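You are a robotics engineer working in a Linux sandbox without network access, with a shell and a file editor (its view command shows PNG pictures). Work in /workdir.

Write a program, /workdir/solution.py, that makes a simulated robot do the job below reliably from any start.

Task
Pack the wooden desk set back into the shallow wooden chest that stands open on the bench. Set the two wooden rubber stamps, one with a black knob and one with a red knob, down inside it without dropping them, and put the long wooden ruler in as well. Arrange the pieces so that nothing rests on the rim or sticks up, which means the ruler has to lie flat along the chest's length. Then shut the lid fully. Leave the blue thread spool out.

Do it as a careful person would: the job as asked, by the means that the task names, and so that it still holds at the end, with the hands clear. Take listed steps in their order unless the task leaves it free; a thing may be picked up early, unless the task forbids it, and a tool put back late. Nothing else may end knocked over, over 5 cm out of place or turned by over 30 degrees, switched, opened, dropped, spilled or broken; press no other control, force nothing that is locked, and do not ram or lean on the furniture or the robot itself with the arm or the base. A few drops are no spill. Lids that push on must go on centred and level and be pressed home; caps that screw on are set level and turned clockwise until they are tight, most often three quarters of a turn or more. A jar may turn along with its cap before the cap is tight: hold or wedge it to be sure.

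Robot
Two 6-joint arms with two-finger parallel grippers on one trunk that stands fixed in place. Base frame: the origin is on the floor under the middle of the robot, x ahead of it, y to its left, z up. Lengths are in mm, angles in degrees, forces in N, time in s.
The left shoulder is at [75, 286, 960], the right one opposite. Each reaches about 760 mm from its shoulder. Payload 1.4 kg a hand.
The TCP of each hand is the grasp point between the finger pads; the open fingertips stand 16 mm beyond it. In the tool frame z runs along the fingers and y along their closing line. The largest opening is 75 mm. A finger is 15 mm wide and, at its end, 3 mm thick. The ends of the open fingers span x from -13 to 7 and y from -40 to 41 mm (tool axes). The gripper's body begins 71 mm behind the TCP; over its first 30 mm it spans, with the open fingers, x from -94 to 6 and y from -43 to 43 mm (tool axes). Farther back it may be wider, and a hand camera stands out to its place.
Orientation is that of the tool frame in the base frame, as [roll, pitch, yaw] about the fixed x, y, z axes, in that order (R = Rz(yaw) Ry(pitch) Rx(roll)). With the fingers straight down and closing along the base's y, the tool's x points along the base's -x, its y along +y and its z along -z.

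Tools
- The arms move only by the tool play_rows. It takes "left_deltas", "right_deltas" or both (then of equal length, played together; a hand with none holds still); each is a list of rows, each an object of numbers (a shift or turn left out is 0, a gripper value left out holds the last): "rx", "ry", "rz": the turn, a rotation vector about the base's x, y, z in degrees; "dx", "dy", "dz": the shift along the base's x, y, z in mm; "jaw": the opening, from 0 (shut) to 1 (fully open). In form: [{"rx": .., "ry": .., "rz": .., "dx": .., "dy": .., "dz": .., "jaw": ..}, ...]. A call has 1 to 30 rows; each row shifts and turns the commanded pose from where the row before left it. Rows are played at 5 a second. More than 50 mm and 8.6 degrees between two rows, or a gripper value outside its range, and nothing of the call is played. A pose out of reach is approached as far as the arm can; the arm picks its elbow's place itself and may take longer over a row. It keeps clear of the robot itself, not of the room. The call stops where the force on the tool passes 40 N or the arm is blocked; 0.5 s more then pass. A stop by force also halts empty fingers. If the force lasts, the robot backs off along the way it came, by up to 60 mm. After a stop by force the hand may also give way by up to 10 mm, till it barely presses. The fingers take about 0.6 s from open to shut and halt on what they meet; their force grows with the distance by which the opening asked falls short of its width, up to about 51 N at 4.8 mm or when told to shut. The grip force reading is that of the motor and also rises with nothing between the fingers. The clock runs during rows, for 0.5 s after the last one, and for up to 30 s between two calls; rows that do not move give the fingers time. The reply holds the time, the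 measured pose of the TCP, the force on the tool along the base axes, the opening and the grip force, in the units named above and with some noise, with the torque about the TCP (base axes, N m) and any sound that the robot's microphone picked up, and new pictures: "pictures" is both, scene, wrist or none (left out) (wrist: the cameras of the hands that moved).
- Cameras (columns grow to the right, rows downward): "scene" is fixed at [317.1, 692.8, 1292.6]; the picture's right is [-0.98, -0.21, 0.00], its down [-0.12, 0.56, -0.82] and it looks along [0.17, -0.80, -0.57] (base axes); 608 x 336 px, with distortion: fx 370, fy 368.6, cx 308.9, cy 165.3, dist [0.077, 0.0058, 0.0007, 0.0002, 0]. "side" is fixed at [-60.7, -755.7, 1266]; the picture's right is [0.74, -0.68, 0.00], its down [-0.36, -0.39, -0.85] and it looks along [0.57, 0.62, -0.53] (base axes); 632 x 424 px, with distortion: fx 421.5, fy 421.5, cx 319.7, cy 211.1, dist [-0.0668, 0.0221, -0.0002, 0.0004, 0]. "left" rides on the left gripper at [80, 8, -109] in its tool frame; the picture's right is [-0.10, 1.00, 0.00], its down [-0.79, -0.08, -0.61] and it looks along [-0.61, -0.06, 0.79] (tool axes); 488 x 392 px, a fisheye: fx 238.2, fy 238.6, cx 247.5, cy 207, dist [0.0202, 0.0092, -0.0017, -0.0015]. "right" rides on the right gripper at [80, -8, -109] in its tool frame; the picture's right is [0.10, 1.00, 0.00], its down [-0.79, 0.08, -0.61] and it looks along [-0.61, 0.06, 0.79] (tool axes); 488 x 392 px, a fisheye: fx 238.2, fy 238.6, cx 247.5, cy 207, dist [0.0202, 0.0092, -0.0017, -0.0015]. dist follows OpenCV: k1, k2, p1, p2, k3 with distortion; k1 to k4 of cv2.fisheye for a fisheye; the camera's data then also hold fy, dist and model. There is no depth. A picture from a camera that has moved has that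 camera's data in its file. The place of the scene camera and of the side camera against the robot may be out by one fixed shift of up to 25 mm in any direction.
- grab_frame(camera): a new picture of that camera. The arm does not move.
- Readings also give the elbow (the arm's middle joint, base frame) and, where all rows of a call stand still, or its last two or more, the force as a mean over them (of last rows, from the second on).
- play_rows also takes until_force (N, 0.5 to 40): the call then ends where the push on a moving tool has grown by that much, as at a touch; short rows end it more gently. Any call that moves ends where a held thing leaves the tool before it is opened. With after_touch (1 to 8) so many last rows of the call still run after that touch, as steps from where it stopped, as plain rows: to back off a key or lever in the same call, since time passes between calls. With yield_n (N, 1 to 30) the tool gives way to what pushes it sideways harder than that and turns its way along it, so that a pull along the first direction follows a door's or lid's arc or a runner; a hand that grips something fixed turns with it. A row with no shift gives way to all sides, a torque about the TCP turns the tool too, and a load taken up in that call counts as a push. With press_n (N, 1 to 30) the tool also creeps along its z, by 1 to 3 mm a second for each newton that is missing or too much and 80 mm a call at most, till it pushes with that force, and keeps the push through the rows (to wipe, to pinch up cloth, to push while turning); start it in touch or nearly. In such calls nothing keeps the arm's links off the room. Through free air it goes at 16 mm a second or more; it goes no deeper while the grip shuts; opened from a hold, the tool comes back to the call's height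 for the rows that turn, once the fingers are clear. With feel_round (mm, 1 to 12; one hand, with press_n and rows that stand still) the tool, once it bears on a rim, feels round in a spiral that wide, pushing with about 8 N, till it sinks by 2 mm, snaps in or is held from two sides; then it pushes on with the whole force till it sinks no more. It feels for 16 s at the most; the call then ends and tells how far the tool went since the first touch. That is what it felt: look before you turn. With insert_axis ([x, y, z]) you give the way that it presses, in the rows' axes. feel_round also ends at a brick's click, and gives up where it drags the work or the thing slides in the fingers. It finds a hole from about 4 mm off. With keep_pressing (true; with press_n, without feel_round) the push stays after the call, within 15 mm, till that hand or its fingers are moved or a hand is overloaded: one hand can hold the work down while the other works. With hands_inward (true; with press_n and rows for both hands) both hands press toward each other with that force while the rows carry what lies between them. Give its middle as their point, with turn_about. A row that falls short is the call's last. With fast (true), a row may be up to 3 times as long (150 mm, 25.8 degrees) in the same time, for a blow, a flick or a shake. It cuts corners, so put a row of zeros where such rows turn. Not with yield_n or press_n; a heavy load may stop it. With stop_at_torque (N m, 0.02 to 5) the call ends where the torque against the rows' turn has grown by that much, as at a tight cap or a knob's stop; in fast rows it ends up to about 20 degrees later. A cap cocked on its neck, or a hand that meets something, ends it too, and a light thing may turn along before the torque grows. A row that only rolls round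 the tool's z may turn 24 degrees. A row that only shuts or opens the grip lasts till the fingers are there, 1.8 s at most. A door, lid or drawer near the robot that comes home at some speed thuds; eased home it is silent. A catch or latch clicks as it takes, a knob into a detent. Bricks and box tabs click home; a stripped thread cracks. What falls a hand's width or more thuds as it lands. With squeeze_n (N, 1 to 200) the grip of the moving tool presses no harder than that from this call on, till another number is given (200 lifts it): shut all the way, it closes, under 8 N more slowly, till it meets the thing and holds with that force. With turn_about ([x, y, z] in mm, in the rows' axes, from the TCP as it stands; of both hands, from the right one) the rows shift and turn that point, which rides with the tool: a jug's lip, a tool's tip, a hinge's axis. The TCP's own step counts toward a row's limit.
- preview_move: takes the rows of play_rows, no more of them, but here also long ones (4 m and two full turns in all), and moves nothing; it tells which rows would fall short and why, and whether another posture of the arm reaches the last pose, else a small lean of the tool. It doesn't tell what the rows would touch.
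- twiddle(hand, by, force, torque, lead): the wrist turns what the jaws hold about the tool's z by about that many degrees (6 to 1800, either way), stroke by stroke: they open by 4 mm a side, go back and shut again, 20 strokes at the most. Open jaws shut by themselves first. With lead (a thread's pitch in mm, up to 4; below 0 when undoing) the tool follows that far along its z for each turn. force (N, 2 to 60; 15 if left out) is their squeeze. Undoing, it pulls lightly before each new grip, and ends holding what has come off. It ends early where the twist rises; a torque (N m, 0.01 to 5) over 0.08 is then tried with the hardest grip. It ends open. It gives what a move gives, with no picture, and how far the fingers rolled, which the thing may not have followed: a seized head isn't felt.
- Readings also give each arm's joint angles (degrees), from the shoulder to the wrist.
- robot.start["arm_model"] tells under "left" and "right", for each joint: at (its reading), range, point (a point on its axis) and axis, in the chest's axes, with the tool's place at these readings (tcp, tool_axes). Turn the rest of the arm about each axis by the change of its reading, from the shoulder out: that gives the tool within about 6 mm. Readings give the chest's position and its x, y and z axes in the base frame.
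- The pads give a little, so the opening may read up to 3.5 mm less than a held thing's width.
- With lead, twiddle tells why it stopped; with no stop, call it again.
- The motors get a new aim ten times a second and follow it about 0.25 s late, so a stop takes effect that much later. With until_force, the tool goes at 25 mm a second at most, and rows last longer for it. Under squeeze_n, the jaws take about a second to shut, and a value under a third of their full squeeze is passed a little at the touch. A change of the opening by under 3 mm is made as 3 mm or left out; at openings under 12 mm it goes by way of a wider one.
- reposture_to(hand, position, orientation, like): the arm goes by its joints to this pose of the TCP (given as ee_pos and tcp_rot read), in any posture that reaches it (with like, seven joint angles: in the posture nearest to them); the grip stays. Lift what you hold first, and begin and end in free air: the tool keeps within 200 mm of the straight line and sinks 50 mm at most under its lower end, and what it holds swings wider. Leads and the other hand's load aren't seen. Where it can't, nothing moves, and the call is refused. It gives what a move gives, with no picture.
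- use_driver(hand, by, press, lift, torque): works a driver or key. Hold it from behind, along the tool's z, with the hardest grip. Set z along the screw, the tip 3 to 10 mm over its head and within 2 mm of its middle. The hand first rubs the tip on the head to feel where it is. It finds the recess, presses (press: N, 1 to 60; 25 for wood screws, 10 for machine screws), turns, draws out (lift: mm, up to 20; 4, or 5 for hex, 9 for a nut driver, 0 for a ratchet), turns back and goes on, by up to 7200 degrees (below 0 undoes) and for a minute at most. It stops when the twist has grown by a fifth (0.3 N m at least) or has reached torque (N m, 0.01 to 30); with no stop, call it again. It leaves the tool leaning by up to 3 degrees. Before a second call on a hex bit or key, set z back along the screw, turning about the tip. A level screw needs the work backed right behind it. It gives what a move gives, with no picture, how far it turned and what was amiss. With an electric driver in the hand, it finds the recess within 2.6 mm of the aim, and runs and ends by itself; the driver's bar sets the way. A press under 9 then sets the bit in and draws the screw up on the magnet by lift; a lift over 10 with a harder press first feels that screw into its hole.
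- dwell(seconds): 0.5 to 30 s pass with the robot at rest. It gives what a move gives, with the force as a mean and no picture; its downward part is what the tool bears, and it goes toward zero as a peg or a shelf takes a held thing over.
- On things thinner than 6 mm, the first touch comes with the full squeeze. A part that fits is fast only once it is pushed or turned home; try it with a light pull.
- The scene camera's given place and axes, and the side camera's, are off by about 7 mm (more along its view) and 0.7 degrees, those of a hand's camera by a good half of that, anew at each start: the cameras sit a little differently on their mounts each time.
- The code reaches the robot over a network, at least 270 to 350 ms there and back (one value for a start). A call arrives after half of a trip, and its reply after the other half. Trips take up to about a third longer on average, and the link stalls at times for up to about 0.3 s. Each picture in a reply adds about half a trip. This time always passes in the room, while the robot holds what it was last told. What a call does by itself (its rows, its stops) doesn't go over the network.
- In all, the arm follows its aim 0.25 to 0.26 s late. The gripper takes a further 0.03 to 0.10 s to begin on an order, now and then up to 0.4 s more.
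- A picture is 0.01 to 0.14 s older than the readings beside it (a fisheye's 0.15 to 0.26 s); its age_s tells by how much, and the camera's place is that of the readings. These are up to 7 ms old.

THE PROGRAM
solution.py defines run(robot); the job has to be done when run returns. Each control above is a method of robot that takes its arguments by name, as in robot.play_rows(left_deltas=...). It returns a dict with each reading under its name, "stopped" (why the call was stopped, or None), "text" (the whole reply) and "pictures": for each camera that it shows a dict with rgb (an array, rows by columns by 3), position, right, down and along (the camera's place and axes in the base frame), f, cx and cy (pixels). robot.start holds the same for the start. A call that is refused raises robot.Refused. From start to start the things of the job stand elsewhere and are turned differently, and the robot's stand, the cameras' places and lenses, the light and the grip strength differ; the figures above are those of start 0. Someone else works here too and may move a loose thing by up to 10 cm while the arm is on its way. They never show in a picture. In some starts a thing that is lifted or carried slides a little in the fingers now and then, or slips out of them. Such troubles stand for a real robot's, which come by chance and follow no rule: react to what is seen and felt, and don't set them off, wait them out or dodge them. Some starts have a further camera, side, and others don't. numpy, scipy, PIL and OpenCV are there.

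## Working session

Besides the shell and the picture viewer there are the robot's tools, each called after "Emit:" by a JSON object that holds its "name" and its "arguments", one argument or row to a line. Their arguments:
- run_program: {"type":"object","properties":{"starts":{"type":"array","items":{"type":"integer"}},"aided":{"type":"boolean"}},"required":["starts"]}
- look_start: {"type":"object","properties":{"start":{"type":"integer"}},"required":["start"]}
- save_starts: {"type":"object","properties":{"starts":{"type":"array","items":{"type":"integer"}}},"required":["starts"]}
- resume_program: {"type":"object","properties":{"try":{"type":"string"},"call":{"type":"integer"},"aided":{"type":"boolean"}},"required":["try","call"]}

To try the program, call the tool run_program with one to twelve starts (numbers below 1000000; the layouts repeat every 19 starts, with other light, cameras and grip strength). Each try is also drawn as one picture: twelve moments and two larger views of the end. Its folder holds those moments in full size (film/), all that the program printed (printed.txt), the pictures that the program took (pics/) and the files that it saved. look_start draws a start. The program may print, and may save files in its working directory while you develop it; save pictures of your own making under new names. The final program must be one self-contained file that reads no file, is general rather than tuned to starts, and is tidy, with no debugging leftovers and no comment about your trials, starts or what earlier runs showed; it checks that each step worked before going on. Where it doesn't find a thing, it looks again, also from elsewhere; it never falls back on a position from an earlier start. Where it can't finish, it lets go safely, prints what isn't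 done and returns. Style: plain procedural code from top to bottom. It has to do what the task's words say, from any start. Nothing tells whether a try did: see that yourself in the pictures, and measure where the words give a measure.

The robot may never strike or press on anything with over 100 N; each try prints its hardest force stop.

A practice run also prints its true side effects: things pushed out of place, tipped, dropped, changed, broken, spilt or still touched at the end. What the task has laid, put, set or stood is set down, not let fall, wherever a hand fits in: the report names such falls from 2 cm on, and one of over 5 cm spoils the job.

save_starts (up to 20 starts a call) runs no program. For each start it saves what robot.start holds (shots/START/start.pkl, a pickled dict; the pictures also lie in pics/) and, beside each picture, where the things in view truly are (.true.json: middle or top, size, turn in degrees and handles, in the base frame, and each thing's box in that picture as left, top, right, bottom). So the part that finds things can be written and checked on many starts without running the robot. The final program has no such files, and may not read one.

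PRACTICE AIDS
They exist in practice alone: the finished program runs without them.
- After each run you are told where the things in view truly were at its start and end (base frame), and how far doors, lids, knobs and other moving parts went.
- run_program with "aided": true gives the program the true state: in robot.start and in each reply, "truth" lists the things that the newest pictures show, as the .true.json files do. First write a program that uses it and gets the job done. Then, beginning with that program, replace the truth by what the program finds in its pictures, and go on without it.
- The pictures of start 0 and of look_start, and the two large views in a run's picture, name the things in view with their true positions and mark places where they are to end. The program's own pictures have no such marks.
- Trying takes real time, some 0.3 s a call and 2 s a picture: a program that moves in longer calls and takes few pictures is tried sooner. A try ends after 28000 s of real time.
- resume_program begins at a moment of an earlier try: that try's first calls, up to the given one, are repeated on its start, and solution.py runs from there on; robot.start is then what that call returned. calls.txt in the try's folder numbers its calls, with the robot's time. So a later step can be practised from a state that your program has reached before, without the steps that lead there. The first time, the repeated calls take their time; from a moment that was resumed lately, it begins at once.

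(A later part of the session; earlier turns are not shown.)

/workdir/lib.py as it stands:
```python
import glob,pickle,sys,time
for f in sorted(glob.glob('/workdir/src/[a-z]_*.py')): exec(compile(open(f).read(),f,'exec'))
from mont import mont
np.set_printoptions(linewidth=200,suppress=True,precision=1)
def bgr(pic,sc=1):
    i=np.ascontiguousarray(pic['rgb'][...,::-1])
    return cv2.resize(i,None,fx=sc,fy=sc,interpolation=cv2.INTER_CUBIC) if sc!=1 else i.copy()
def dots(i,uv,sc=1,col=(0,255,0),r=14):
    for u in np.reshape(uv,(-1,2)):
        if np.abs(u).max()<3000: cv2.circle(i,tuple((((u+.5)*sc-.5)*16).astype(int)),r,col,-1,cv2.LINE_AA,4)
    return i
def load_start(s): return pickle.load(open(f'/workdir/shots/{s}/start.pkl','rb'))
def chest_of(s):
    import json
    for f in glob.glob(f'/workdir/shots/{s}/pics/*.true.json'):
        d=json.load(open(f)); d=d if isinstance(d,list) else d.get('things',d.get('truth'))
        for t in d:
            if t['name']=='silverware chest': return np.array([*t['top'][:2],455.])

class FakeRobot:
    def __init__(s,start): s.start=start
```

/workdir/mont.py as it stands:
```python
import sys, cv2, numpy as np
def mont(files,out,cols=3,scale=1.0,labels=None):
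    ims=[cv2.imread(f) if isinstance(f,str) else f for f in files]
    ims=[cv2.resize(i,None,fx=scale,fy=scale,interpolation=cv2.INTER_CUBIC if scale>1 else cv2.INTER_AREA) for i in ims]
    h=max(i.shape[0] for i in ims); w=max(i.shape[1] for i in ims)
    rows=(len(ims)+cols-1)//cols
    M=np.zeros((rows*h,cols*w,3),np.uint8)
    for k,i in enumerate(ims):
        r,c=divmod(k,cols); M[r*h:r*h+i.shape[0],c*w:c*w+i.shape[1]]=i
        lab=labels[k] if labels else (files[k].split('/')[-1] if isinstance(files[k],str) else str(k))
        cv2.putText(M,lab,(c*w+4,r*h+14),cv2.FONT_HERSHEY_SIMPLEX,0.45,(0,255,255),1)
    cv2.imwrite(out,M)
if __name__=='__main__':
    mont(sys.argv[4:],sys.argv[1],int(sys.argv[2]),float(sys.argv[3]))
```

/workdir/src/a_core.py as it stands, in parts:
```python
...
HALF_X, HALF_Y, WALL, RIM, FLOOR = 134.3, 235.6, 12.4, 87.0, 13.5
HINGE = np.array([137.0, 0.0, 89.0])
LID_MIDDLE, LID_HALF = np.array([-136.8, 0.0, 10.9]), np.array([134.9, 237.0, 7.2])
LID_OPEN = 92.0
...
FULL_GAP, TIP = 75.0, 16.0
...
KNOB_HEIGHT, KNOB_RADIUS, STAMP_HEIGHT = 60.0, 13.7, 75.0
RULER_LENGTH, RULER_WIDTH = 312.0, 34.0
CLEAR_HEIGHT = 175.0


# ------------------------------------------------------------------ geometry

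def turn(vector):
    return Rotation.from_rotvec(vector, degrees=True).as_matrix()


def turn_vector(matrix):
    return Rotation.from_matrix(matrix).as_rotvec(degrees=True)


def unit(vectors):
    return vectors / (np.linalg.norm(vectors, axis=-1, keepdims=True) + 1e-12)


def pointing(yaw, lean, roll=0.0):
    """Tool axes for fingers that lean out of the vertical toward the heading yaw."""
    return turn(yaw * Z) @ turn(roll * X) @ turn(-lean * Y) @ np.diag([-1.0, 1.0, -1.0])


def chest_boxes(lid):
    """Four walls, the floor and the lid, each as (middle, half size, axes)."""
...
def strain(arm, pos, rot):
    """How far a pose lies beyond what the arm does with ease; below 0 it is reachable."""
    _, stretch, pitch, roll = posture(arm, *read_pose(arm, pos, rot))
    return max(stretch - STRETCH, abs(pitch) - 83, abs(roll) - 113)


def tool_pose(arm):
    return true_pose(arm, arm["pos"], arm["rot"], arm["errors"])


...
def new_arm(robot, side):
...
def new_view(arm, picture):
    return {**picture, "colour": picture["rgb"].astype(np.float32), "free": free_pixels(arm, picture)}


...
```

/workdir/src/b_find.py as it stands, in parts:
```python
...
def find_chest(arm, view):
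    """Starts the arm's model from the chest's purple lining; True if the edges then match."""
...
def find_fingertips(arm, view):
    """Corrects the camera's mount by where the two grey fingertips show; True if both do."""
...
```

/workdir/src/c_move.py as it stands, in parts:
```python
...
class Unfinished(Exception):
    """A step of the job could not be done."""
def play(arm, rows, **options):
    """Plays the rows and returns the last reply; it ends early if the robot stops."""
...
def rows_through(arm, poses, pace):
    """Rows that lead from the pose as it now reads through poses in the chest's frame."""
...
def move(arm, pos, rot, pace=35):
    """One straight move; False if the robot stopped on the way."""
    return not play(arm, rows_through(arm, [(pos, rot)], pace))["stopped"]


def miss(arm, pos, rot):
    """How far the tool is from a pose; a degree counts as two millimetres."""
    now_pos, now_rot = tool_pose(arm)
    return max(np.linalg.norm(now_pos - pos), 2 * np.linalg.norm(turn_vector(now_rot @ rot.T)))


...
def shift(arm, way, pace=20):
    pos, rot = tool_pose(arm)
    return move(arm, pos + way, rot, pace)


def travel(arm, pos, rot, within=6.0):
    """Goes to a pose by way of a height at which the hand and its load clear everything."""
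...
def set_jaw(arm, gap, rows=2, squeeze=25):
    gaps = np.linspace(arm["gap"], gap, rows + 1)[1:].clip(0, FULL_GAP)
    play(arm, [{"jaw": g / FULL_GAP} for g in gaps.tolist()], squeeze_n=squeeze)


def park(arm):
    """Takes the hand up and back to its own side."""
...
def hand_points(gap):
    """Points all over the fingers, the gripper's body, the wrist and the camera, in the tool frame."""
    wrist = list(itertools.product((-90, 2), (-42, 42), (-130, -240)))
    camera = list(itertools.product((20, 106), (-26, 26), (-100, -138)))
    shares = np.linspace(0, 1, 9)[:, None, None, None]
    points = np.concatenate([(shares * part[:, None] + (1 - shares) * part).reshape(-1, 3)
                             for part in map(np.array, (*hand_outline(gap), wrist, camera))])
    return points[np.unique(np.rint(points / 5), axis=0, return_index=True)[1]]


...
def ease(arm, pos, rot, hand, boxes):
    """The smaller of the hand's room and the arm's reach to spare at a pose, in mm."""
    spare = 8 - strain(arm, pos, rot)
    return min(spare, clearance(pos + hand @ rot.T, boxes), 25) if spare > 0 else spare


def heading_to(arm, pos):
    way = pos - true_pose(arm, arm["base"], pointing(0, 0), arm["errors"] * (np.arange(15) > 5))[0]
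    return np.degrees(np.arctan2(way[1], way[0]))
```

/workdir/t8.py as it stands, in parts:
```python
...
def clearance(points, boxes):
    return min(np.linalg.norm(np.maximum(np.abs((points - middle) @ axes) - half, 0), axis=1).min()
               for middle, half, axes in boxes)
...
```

View /workdir/v/m.png

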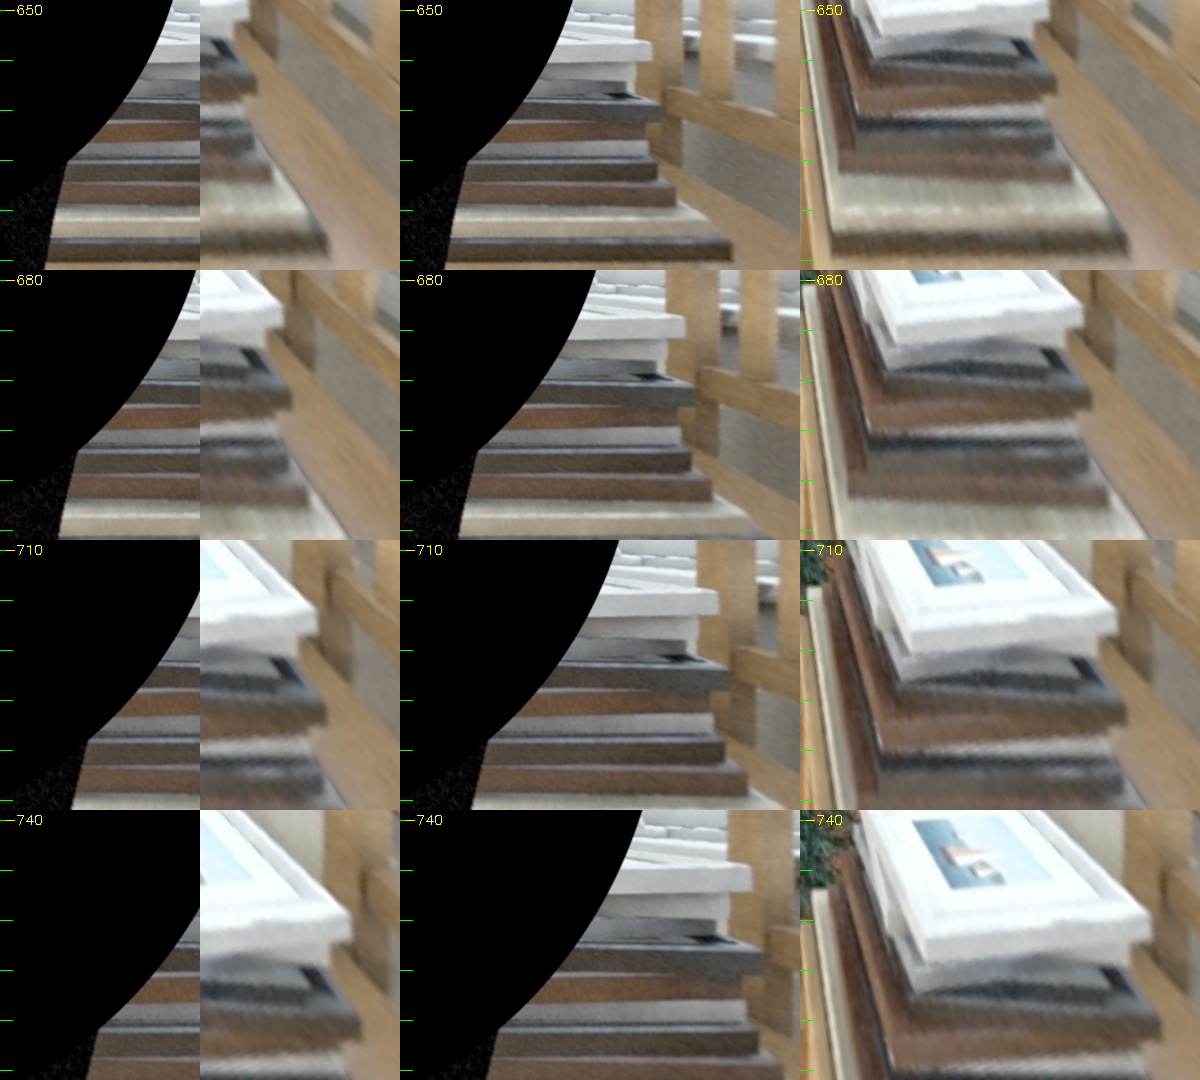

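```bash
cd /workdir && python3 - <<'EOF'
s=open('/workdir/src/c_move.py').read()
s=s.replace('''    camera = list(itertools.product((20, 106), (-26, 26), (-100, -138)))
''','''    camera = list(itertools.product((68, 106), (-27, 27), (-102, -138)))
''')
open('/workdir/src/c_move.py','w').write(s)
EOF
cat > src/e_job.py <<'EOF'


# ------------------------------------------------------------------ looking about

def obstacles(things, without=None):
    """The chest's walls and lid, the end of the work area and the upright things, as boxes."""
    boxes = chest_boxes(LID_OPEN)
    boxes[4] = ([0, WORK_END - 100, 0], [400, 100, 250], np.eye(3))
    for name in (*COLOURS, "spool"):
        if name != without and things.get(name) is not None:
            boxes.append((things[name], [17, 17, 45 if name == "spool" else STAMP_HEIGHT], np.eye(3)))
    return boxes


def take_turn(arms, arm):
    """Clears the work area for this arm."""
    for other in arms:
        if other is not arm:
            park(other)


def look_at(arms, arm, place):
    """A view of a place from well above, or from as near to that as the arm gets."""
    take_turn(arms, arm)
    heading = heading_to(arm, place)
    for back, lean in ((0, 5), (20, 15), (50, 20), (100, 20), (160, 20), (220, 20), (300, 20)):
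        pos, rot = np.r_[place[:2], 210] - back * turn(heading * Z) @ X, pointing(heading, lean)
        if strain(arm, pos, rot) < 0:
            break
    travel(arm, pos, rot, 15)
    return look(arm)


def find(arm, view, name):
    return find_ruler(arm, view) if name == "ruler" else find_stamp(arm, view, name)


def search(arms, things, name):
    """Looks from one place after another till the thing is seen, and notes all else in sight."""
    right, left = arms
    lookouts = ((right, -60, -400), (left, -50, 0), (right, -60, -150), (right, 10, -500),
                (left, 0, 130), (right, 10, -330), (right, -130, -450))
    for arm, x, y in lookouts:
        view = look_at(arms, arm, np.array([x, y, 0.0]))
        for other in ("spool", *COLOURS):
            seen = find_spool(arm, view) if other == "spool" else find_stamp(arm, view, other)
            if seen is not None:
                things[other] = seen
        things[name] = find(arm, view, name)
        if things[name] is not None:
            return
    raise Unfinished(f"the {name} {'' if name == 'ruler' else 'stamp '}is nowhere to be seen")


def in_chest(place):
    return abs(place[0]) < HALF_X - WALL and abs(place[1]) < HALF_Y - WALL


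# ------------------------------------------------------------------ stamps

def knob_hold(arm, place, lean, boxes):
    """The easiest tool axes for holding a stamp that stands at this place, with their ease."""
    hand, pos = hand_points(STAMP_GAP), place + KNOB_HEIGHT * Z
    holds = [(swing, pointing(heading_to(arm, place) + swing, lean)) for swing in range(-75, 76, 15)]
    return max(((ease(arm, pos, rot, hand, boxes) - abs(swing) / 15, rot) for swing, rot in holds),
               key=lambda hold: hold[0])


def plan_stamp(arms, things, colour):
    """Arm, axes at the pick, spot and axes there; a spot for the other arm if none is final."""
    boxes, place = obstacles(things, colour), things[colour]
    others = [things[c] for c in COLOURS if c != colour and things.get(c) is not None]
    plans = []
    for arm, lean in itertools.product(arms, (20, 28, 35)):
        pick_ease, pick = knob_hold(arm, place, lean, boxes)
        for x, y in (*STAMP_SPOTS, *RELAY_SPOTS) if pick_ease > 0 else ():
            spot = np.array([x, y, FLOOR])
            if all(np.linalg.norm(spot - taken) > 80 for taken in (place, *others)):
                put_ease, put = knob_hold(arm, spot, lean, boxes)
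                worth = min(pick_ease, put_ease) + pick_ease / 10 + (20 if (x, y) in STAMP_SPOTS else 0)
                if put_ease > 8:
                    plans.append((worth, arm, pick, spot, put))
    if not plans:
        raise Unfinished(f"the {colour} stamp is out of reach")
    return max(plans, key=lambda plan: plan[0])[1:]


def pick_stamp(arm, things, colour, rot):
    """Closes in on the knob, looking again at each stage, and grips it; True if it is held."""
    set_jaw(arm, STAMP_GAP)
    if not travel(arm, things[colour] + (KNOB_HEIGHT + 90) * Z, rot):
        return False
    for height in (35, 0, 0, 0):
        before, things[colour] = things[colour], find_stamp(arm, look(arm), colour)
        if things[colour] is None or np.linalg.norm(things[colour] - before) > 25:
            return False
        pos = things[colour] + (KNOB_HEIGHT + height) * Z
        if miss(arm, pos, rot) < 3.5:
            break
        if not go(arm, np.r_[pos[:2], tool_pose(arm)[0][2]], rot, 4, 15) or not go(arm, pos, rot, 2, 15):
            return False
    set_jaw(arm, 0, 1)
    play(arm, [{"dx": 0.0}] * 2)
    return abs(arm["gap"] - 2 * KNOB_RADIUS) < 4


def set_stamp(arm, place, spot, rot):
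    """Carries the held stamp from its place to the spot and stands it there."""
    pos = spot + (tool_pose(arm)[0][2] - place[2]) * Z
    travel(arm, pos + 30 * Z, rot)
    look(arm)
    go(arm, pos + 12 * Z, rot, 2.5, 10)
    shift(arm, (pos[2] - tool_pose(arm)[0][2]) * Z, 4)


def pack_stamp(arms, things, colour):
    for _ in range(8):
        if things.get(colour) is None:
            search(arms, things, colour)
        if in_chest(things[colour]) and things[colour][0] > STAMP_SPOTS[0][0] - 20:
            return
        arm, pick, spot, put = plan_stamp(arms, things, colour)
        take_turn(arms, arm)
        if pick_stamp(arm, things, colour, pick):
            set_stamp(arm, things[colour], spot, put)
        set_jaw(arm, STAMP_GAP, 4)
        shift(arm, max(CLEAR_HEIGHT - tool_pose(arm)[0][2], 0) * Z)
        things[colour] = find_stamp(arm, look(arm), colour)
    raise Unfinished(f"the {colour} stamp is not in its place")


# ------------------------------------------------------------------ ruler

def pinch_pose(ruler, off, lean, roll=0.0):
    """The pose that has the fingertips at the edges of a ruler, off its middle by so much."""
    rot = pointing(ruler[3], lean, -roll)
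    return ruler[:3] - off * turn(ruler[3] * Z) @ X - TIP * rot[:, 2], rot


def laying(roll):
    """Where the ruler is let go when the hand is rolled toward the robot by so much."""
    return np.array([-58 + 1.3 * roll, WALL - HALF_Y + END_ROOM + RULER_LENGTH / 2,
                     FLOOR + 3 + RULER_WIDTH / 2 * np.sin(np.radians(roll)), 90])


def plan_ruler(arm, things):
    """Where to take the ruler from, how to pinch it, and the roll for laying it down."""
    hand, boxes, ruler = hand_points(RULER_GAP), obstacles(things), things["ruler"]
    narrow = hand_points(RULER_WIDTH + 10)
    places = [ruler] + [np.array([x, DRAG_Y, 0, heading]) for x in range(-45, 46, 15) for heading in (90, 78)]
    plans = []
    for off, lean in ((40, 5), (60, 10), (80, 15), (100, 20)):
        put_ease, roll = max((min(ease(arm, *pinch_pose(laying(roll), off, lean, roll), narrow, boxes), 13)
                              - roll / 10, roll) for roll in range(0, 31, 5))
        for place in places if put_ease > 3 else ():
            pick_ease = ease(arm, *pinch_pose(place - [0, 0, PRESS, 0], off, lean), hand, boxes)
            effort = 0 if place is ruler else 10 + np.linalg.norm(place - ruler) / 10
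            if pick_ease > (4 if place is ruler else 13):
                plans.append((min(pick_ease, 13) + 2 * put_ease - effort - off / 50, place, off, lean, roll))
    if not plans:
        raise Unfinished("the ruler cannot be brought into the chest")
    return max(plans, key=lambda plan: plan[0])[1:]


def hover_over_ruler(arm, things, pose_at):
    """Closes in on the ruler till the fingertips hang just over it; False if it has moved."""
    pos, rot = pose_at(things["ruler"])
    if not travel(arm, pos + 70 * Z, rot):
        return False
    for _ in range(3):
        before, things["ruler"] = things["ruler"], find_ruler(arm, look(arm))
        if things["ruler"] is None or np.linalg.norm(things["ruler"] - before) > 25:
            return False
        pos, rot = pose_at(things["ruler"])
        if miss(arm, pos + 14 * Z, rot) < 3:
            return True
        go(arm, pos + 14 * Z, rot, 2, 15)
    return miss(arm, pos + 14 * Z, rot) < 6


def drag_ruler(arm, things, goal):
    """Draws the ruler over the bench with both fingertips on its top."""
    def pose_at(ruler):
        for lean in (25, 32, 38, 44):
            rot = pointing(ruler[3] - 90, lean)
            pos = ruler[:3] + 3 * Z - TIP * rot[:, 2]
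            if strain(arm, pos - PRESS * Z, rot) < -5:
                break
        return pos, rot

    set_jaw(arm, FULL_GAP)
    if hover_over_ruler(arm, things, pose_at):
        pos, rot = pose_at(things["ruler"])
        way, spin = goal[:3] - things["ruler"][:3], turn((goal[3] - things["ruler"][3]) * Z)
        tip = TIP * rot[:, 2]
        poses = [(pos - PRESS * Z, rot), (pos + tip + way - spin @ tip - PRESS * Z, spin @ rot)]
        play(arm, rows_through(arm, poses, 8))
        shift(arm, 40 * Z, 10)


def pinch_ruler(arm, things, off, lean):
    set_jaw(arm, RULER_GAP)
    if not hover_over_ruler(arm, things, lambda ruler: pinch_pose(ruler, off, lean)):
        return False
    shift(arm, -(14 + PRESS) * Z, 6)
    set_jaw(arm, 0, 1, 40)
    play(arm, [{"dx": 0.0}] * 2)
    return abs(arm["gap"] - RULER_WIDTH + 1) < 3


def lay_ruler(arm, off, lean, roll):
    pos, rot = pinch_pose(laying(roll), off, lean, roll)
    shift(arm, 40 * Z, 8)
    travel(arm, pos + [0, 25, 110], rot)
    look(arm)
    go(arm, pos + [0, 25, 60], rot, 4, 15)
    go(arm, pos + [0, 0, 14], rot, 2.5, 10)
    look(arm)
    move(arm, pos, rot, 4)
    set_jaw(arm, RULER_WIDTH + 10, 3)


def pack_ruler(arms, things):
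    arm = arms[0]
    for _ in range(10):
        if things.get("ruler") is None:
            search(arms, things, "ruler")
        if in_chest(things["ruler"]):
            return
        take_turn(arms, arm)
        place, off, lean, roll = plan_ruler(arm, things)
        if place is not things["ruler"]:
            drag_ruler(arm, things, place)
        elif pinch_ruler(arm, things, off, lean):
            lay_ruler(arm, off, lean, roll)
        else:
            set_jaw(arm, RULER_GAP)
        shift(arm, max(CLEAR_HEIGHT - tool_pose(arm)[0][2], 0) * Z)
        things["ruler"] = find_ruler(arm, look(arm))
    raise Unfinished("the ruler is not in the chest")


# ------------------------------------------------------------------ lid

def fork_pose(rot, y, lid, depth):
    """The pose in which the lid's free edge lies so deep between the fingers."""
    edge = HINGE + turn(lid * Y) @ (LID_MIDDLE - LID_HALF * X) + y * Y
    return edge + (depth - TIP) * rot[:, 2], rot


def shut_lid(arms):
    forks = [(arm, turn(-lean * Y) @ pointing(-90 * side, tilt), y * side)
             for arm, side in zip(arms, (-1, 1)) for lean in (50, 45, 40)
             for tilt in (-10, -20) for y in (110, 150, 180)]
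    arm, rot, y = min(forks, key=lambda fork: 10 * -fork[1][0, 2] + max(
        -8, *(strain(fork[0], *fork_pose(*fork[1:], lid, 25)) for lid in (LID_OPEN, 60, 30, 15, 0))))
    take_turn(arms, arm)
    set_jaw(arm, 56)
    travel(arm, fork_pose(rot, y, LID_OPEN, -70)[0], rot)
    look(arm)
    go(arm, *fork_pose(rot, y, LID_OPEN, -15), 3, 15)
    look(arm)
    go(arm, *fork_pose(rot, y, LID_OPEN, 28), 3, 10)
    for lids, gap, depth in (((88, 84, 80), 40, 28), ((75, 70, 65, 60), 30, 28), ((54, 48, 42, 36, 30), 30, 28),
                             ((24, 18, 12, 8), 40, 28)):
        set_jaw(arm, gap)
        play(arm, rows_through(arm, [fork_pose(rot, y, lid, depth) for lid in lids], 10), pictures="both")
    across = unit(np.cross(rot[:, 2], Y))
    tip = np.array([8 - HALF_X, y, RIM + 4])
    pos = tip - TIP * rot[:, 2] + 20 * across * np.sign(across[2])
    play(arm, rows_through(arm, [(pos, rot)], 4), pictures="both")
    play(arm, rows_through(arm, [(pos - 25 * X, rot)], 3), pictures="both")
    shift(arm, -60 * rot[:, 2])
    look(arm, 0)


def run(robot):
    arms = [new_arm(robot, side) for side in ("right", "left")]
    things = {}
    try:
        for arm in arms:
            view = new_view(arm, robot.start["pictures"][arm["side"]])
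            arm["tips_found"] = find_fingertips(arm, view)
            if not find_chest(arm, view):
                raise Unfinished("the chest is not seen")
        for colour in COLOURS:
            pack_stamp(arms, things, colour)
        pack_ruler(arms, things)
        shut_lid(arms)
    except Unfinished as reason:
        print("Not done:", reason)
    for arm in arms:
        park(arm)
EOF
python3 - <<'EOF'
s=open('/workdir/src/a_core.py').read()
s=s.replace('''CLEAR_HEIGHT = 175.0
''','''CLEAR_HEIGHT = 175.0
COLOURS = ("black", "red")

# Openings for taking a stamp and the ruler, and how far the soft arm is sent into the bench.
STAMP_GAP, RULER_GAP, PRESS = 56.0, 54.0, 12.0

# The stamps end along the hinge side, the ruler along the front with room at its end.
STAMP_SPOTS = ((55, -160), (55, -70), (55, 70), (55, 160))
RELAY_SPOTS = ((-50, -140), (-50, -50))
END_ROOM = 12.0

# Beside the chest: how far the hands may go along the bench, and where the ruler is drawn to.
WORK_END, DRAG_Y = -675.0, -402.0
''')
open('/workdir/src/a_core.py','w').write(s)
EOF
mkdir -p dev && cat > dev/log.py <<'EOF'


# ---- development harness
import pickle as _pk, sys as _sys
_LOG=[]; _S={'truth':{}, 'c':None,'looks':[]}
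np.set_printoptions(linewidth=200,suppress=True,precision=1)
def _digest(r):
    T=r.get('truth') if isinstance(r,dict) else None
    if not T: return
    t=_S['truth']
    for e in T:
        if e['name']=='silverware chest' and _S['c'] is None: _S['c']=np.array([*e['top'][:2],455.])
    c=_S['c']; st=[e for e in T if e['name']=='rubber stamp']; _S['now']=set()
    for i,e in enumerate(st):
        p=np.array(e['centre'])-c
        if len(st)==2: n=COLOURS[i]
        else: n=min(COLOURS,key=lambda k:np.linalg.norm(t[k]['p']-p) if k in t else 1e9)
        t[n]=dict(p=p,yaw=e['yaw'],tilt=e['tilt'],foot=e['foot_top_z'][0]-455); _S['now'].add(n)
    for e in T:
        if e['name']=='ruler': t['ruler']=dict(p=np.array(e['centre'])-c,yaw=e['yaw'],tilt=e['tilt'],foot=e['foot_top_z'][0]-455); _S['now'].add('ruler')
        if 'now' in e: t['lid']=e['now']
def _state():
    t=_S['truth']
    return ' '.join('%s(%d,%d,%d y%d t%d)'%(n[:2],*t[n]['p'][:2],t[n]['foot'],t[n]['yaw'],t[n]['tilt']) for n in('black','red','ruler') if n in t)+(' lid %s'%t['lid'] if 'lid' in t else '')
class _Robot:
    def __init__(s,r): s.r=r; s.start=r.start; s.Refused=r.Refused; _digest(r.start); s.n=0
    def __getattr__(s,name):
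        def f(**k):
            r=getattr(s.r,name)(**k); s.n+=1; _digest(r); _S['t']=r.get('t',_S.get('t')); _S['n']=s.n
            if r.get('stopped'): _p('STOP',r['stopped'])
            for l in r.get('text','').split('\n'):
                if 'heard' in l: _p('HEARD',l[l.index('heard'):][:80])
            _LOG.append((name,k,{a:b for a,b in r.items() if a!='pictures'}))
            return r
        return f
_OUT=[]
def _p(*a): _OUT.append('[%s %s] '%(_S.get('n',0),_S.get('t',0))+' '.join(str(x) for x in a))
def _short(x):
    if isinstance(x,dict): return x.get('side','') if 'side' in x else ''
    if isinstance(x,np.ndarray): return str(x) if x.ndim==1 else 'R'
    if isinstance(x,(list,tuple)): return '('+','.join(_short(y) for y in x)+')' if len(x)<8 else '..'
    if isinstance(x,float): return '%.1f'%x
    return '' if callable(x) else str(x)
def _trace(name):
    f=globals()[name]
    def g(*a,**k):
        r=f(*a,**k); arm=a[0] if isinstance(a[0],dict) and 'side' in a[0] else None
        _p(name,*[_short(x) for x in a if not isinstance(x,list)],'->',_short(r),('at %s gap %s'%(tool_pose(arm)[0],arm['gap'])) if arm else ''); return r
    globals()[name]=g
_look=look
def look(arm,*a,**k):
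    p0=tool_pose(arm)[0]; v=_look(arm,*a,**k); p1=tool_pose(arm)[0]
    _S['looks'].append(dict(n=_S['n'],arm={k:v for k,v in arm.items() if k!='robot'},view={k:x for k,x in v.items() if k in('rgb','f','fy','cx','cy','dist','camera','quality')},truth={k:x for k,x in _S['truth'].items()},caller=_sys._getframe(1).f_code.co_name))
    _p('  look#%d'%(len(_S['looks'])-1),arm['side'],p1,'q %.2f'%v['quality'],'inn',p1-p0,'gap',arm['gap'],_state()); return v
_go=go
def go(arm,pos,rot,*a,**k):
    n=_S.get('n',0); r=_go(arm,pos,rot,*a,**k); p,R=tool_pose(arm)
    _p('    go',pos,r,'calls',_S.get('n',0)-n,'err',p-pos,turn_vector(R@rot.T)); return r
for _n in _TRACE: _trace(_n)
_run=run
def run(robot):
    try: _run(_Robot(robot))
    finally:
        _p('END',_state()); open('trace.txt','w').write('\n'.join(_OUT)+'\n')
        _pk.dump(dict(log=_LOG,looks=_S['looks'],c=_S['c']),open('log.pkl','wb'))
        print('t',_S.get('t'),'calls',_S.get('n'),'looks',len(_S['looks']),[l for l in _OUT if 'STOP' in l or 'HEARD' in l])
EOF
cat > dev/stubs.py <<'EOF'


def find_stamp(arm,view,colour,*a):
    if colour not in _S['now']: return None
    t=_S['truth'][colour]; return np.r_[t['p'][:2],FLOOR if in_chest(t['p']) else 0.]
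def find_ruler(arm,view,*a):
    if 'ruler' not in _S['now']: return None
    t=_S['truth']['ruler']; return np.r_[t['p'][:2],FLOOR if in_chest(t['p']) else 0.,t['yaw']%180]
def find_spool(arm,view): return np.array([-100.,-565,0])
EOF
cat > build.sh <<'EOF'
#!/bin/bash
# build.sh final | dev | stub
cd /workdir
cat src/[a-z]_*.py > solution.py
[ "$1" = final ] && exit
[ "$1" = stub ] && cat dev/stubs.py >> solution.py
echo "_TRACE=[n for n in 'plan_stamp pick_stamp set_stamp plan_ruler hover_over_ruler drag_ruler pinch_ruler lay_ruler search shut_lid find_chest find_fingertips $2'.split() if n in globals()]" >> solution.py
cat dev/log.py >> solution.py
EOF
chmod +x build.sh && ./build.sh stub && python3 -c "import solution" && cat > t13.py <<'EOF'
from lib import *
st=load_start(0)
def arm_for(side,cx,cy):
    a=new_arm(FakeRobot(st),side); a['errors'][6:9]=[-cx,-cy,-455]; return a
for cx,cy in ((540,185),(540,85),(490,85),(440,85),(440,35),(440,-15)):
    arms=[arm_for(s,cx,cy) for s in('right','left')]
    th=dict(black=np.array([-100.,-325,0]),red=np.array([-100.,-445,0]),spool=np.array([-100.,-565,0]),ruler=np.array([0,-425,0,90.]))
    out=[]; t=time.time()
    for c in COLOURS:
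        while not(in_chest(th[c]) and th[c][0]>35):
            a,pick,spot,put=plan_stamp(arms,th,c); th[c]=spot; out.append((c,a['side'],int(np.degrees(np.arccos(-pick[2,2]))+.5),spot[:2].tolist()))
    print(cx,cy,out,plan_ruler(arms[0],th),round(time.time()-t,1))
EOF
python3 t13.py
```

```text
540 185 [('black', 'right', 35, [-50.0, -140.0]), ('black', 'left', 28, [55.0, 70.0]), ('red', 'right', 35, [-50.0, -140.0]), ('red', 'left', 28, [55.0, 160.0])] (array([ -15., -402.,    0.,   78.]), 100, 20, 25) 2.0
540 85 [('black', 'right', 20, [-50.0, -140.0]), ('black', 'left', 35, [55.0, 70.0]), ('red', 'right', 20, [-50.0, -140.0]), ('red', 'left', 35, [55.0, 160.0])] (array([ -45., -402.,    0.,   78.]), 100, 20, 0) 2.0
490 85 [('black', 'right', 35, [55.0, -160.0]), ('red', 'right', 35, [55.0, -70.0])] (array([   0., -425.,    0.,   90.]), 60, 10, 0) 1.0
440 85 [('black', 'right', 35, [55.0, -70.0]), ('red', 'right', 28, [55.0, -160.0])] (array([   0., -425.,    0.,   90.]), 40, 5, 0) 1.0
440 35 [('black', 'right', 28, [55.0, -70.0]), ('red', 'right', 20, [55.0, -160.0])] (array([   0., -425.,    0.,   90.]), 40, 5, 0) 1.0
440 -15 [('black', 'right', 28, [55.0, -70.0]), ('red', 'right', 35, [55.0, 70.0])] (array([   0., -425.,    0.,   90.]), 40, 5, 0) 1.0
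```

```bash
cd /workdir && python3 - <<'EOF'
s=open('/workdir/src/e_job.py').read()
s=s.replace('''    places = [ruler] + [np.array([x, DRAG_Y, 0, heading]) for x in range(-45, 46, 15) for heading in (90, 78)]
''','''    goals = [np.array([x, DRAG_Y, 0, heading]) for x in range(-50, 51, 10) for heading in (90, 80)]
    places = [ruler] + [goal for goal in goals if clearance(ruler_line(goal), boxes[4:]) > RULER_WIDTH / 2 + 12]
''')
s=s.replace('''np.linalg.norm(place - ruler) / 10''','''np.linalg.norm((place - ruler) * [1, 1, 0, 3]) / 10''')
s=s.replace('''def pinch_pose(''','''def ruler_line(ruler):
    """Points along the middle of a ruler, which is given as x, y, z and heading."""
    return ruler[:3] + np.linspace(-0.5, 0.5, 25)[:, None] * RULER_LENGTH * (turn(ruler[3] * Z) @ X)


def pinch_pose(''')
open('/workdir/src/e_job.py','w').write(s)
EOF
python3 t13.py | cut -c1-300; ./build.sh stub
```

```text
540 185 [('black', 'right', 35, [-50.0, -140.0]), ('black', 'left', 28, [55.0, 70.0]), ('red', 'right', 35, [-50.0, -140.0]), ('red', 'left', 28, [55.0, 160.0])] (array([ -20., -402.,    0.,   80.]), 100, 20, 25) 1.9
540 85 [('black', 'right', 20, [-50.0, -140.0]), ('black', 'left', 35, [55.0, 70.0]), ('red', 'right', 20, [-50.0, -140.0]), ('red', 'left', 35, [55.0, 160.0])] (array([ -50., -402.,    0.,   90.]), 80, 15, 10) 1.8
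490 85 [('black', 'right', 35, [55.0, -160.0]), ('red', 'right', 35, [55.0, -70.0])] (array([   0., -425.,    0.,   90.]), 60, 10, 0) 0.9
440 85 [('black', 'right', 35, [55.0, -70.0]), ('red', 'right', 28, [55.0, -160.0])] (array([   0., -425.,    0.,   90.]), 40, 5, 0) 1.0
440 35 [('black', 'right', 28, [55.0, -70.0]), ('red', 'right', 20, [55.0, -160.0])] (array([   0., -425.,    0.,   90.]), 40, 5, 0) 0.9
440 -15 [('black', 'right', 28, [55.0, -70.0]), ('red', 'right', 35, [55.0, 70.0])] (array([   0., -425.,    0.,   90.]), 40, 5, 0) 0.9
```

Emit:
{"name": "run_program", "arguments": {
  "starts": [1,4],
  "aided": true
}}

```text
start 1: the program ran to its end; ended at 225 s after 146 calls; force stops 0; side effects: none; picture: runs/008_start1/film.png
truly, at the start (base frame, mm): rubber stamp middle [440.0, -140.0, 492.0], turned -90.0 degrees; silverware chest top [540.0, 185.0, 468.0], turned -90.0 degrees; rubber stamp middle [440.0, -260.0, 492.0], turned -90.0 degrees; ruler middle [540.0, -240.0, 456.0], turned -90.0 degrees; silverware chest lid middle [693.0, 185.0, 681.0], turned to 92.0 degrees (shut 0.0, open 92.0)
truly, at the end (base frame, mm): rubber stamp middle [499.0, 47.0, 504.0], turned -69.0 degrees; silverware chest top [540.0, 185.0, 468.0], turned -90.0 degrees; rubber stamp middle [440.0, -260.0, 492.0], turned -90.0 degrees; ruler middle [540.0, -240.0, 456.0], turned -90.0 degrees; silverware chest lid middle [693.0, 185.0, 681.0], turned to 92.0 degrees (shut 0.0, open 92.0)
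truly, parts that move: silverware chest lid turns from 0 (shut) to 92 (open) degrees: 92 at the start, 92 to 92 on the way, 92 at the end
Not done: the black stamp is not in its place
t 225.1 calls 146 looks 34 []

start 4: the program ran to its end; ended at 168 s after 98 calls; force stops 0; side effects: none; picture: runs/008_start4/film.png
truly, at the start (base frame, mm): rubber stamp middle [340.0, -240.0, 492.0], turned -90.0 degrees; silverware chest top [440.0, 85.0, 468.0], turned -90.0 degrees; rubber stamp middle [340.0, -360.0, 492.0], turned -90.0 degrees; ruler middle [440.0, -340.0, 456.0], turned -90.0 degrees; silverware chest lid middle [593.0, 85.0, 681.0], turned to 92.0 degrees (shut 0.0, open 92.0)
truly, at the end (base frame, mm): rubber stamp middle [500.0, 9.0, 504.0], turned -64.0 degrees; silverware chest top [448.0, 81.0, 468.0], turned -88.0 degrees; rubber stamp middle [505.0, -81.0, 504.0], turned -5.0 degrees; ruler middle [387.0, 21.0, 468.0], turned -87.0 degrees; silverware chest lid middle [594.0, 85.0, 681.0], turned to 89.0 degrees (shut 0.0, open 92.0)
truly, parts that move: silverware chest lid turns from 0 (shut) to 92 (open) degrees: 92 at the start, 89 to 92 on the way, 89 at the end; box corner sash lock turns from 0 (shut) to 80 (open) degrees: -0 at the start, -0 to -0 on the way, -0 at the end
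t 168.1 calls 98 looks 20 ['[84 138.4] STOP stopped in row 1 (right hand): the held thing left the tool; the commanded pose is now the measured one', '[86 142.2] STOP stopped in row 4 (right hand): the held thing left the tool; the commanded pose is now the measured one']
```

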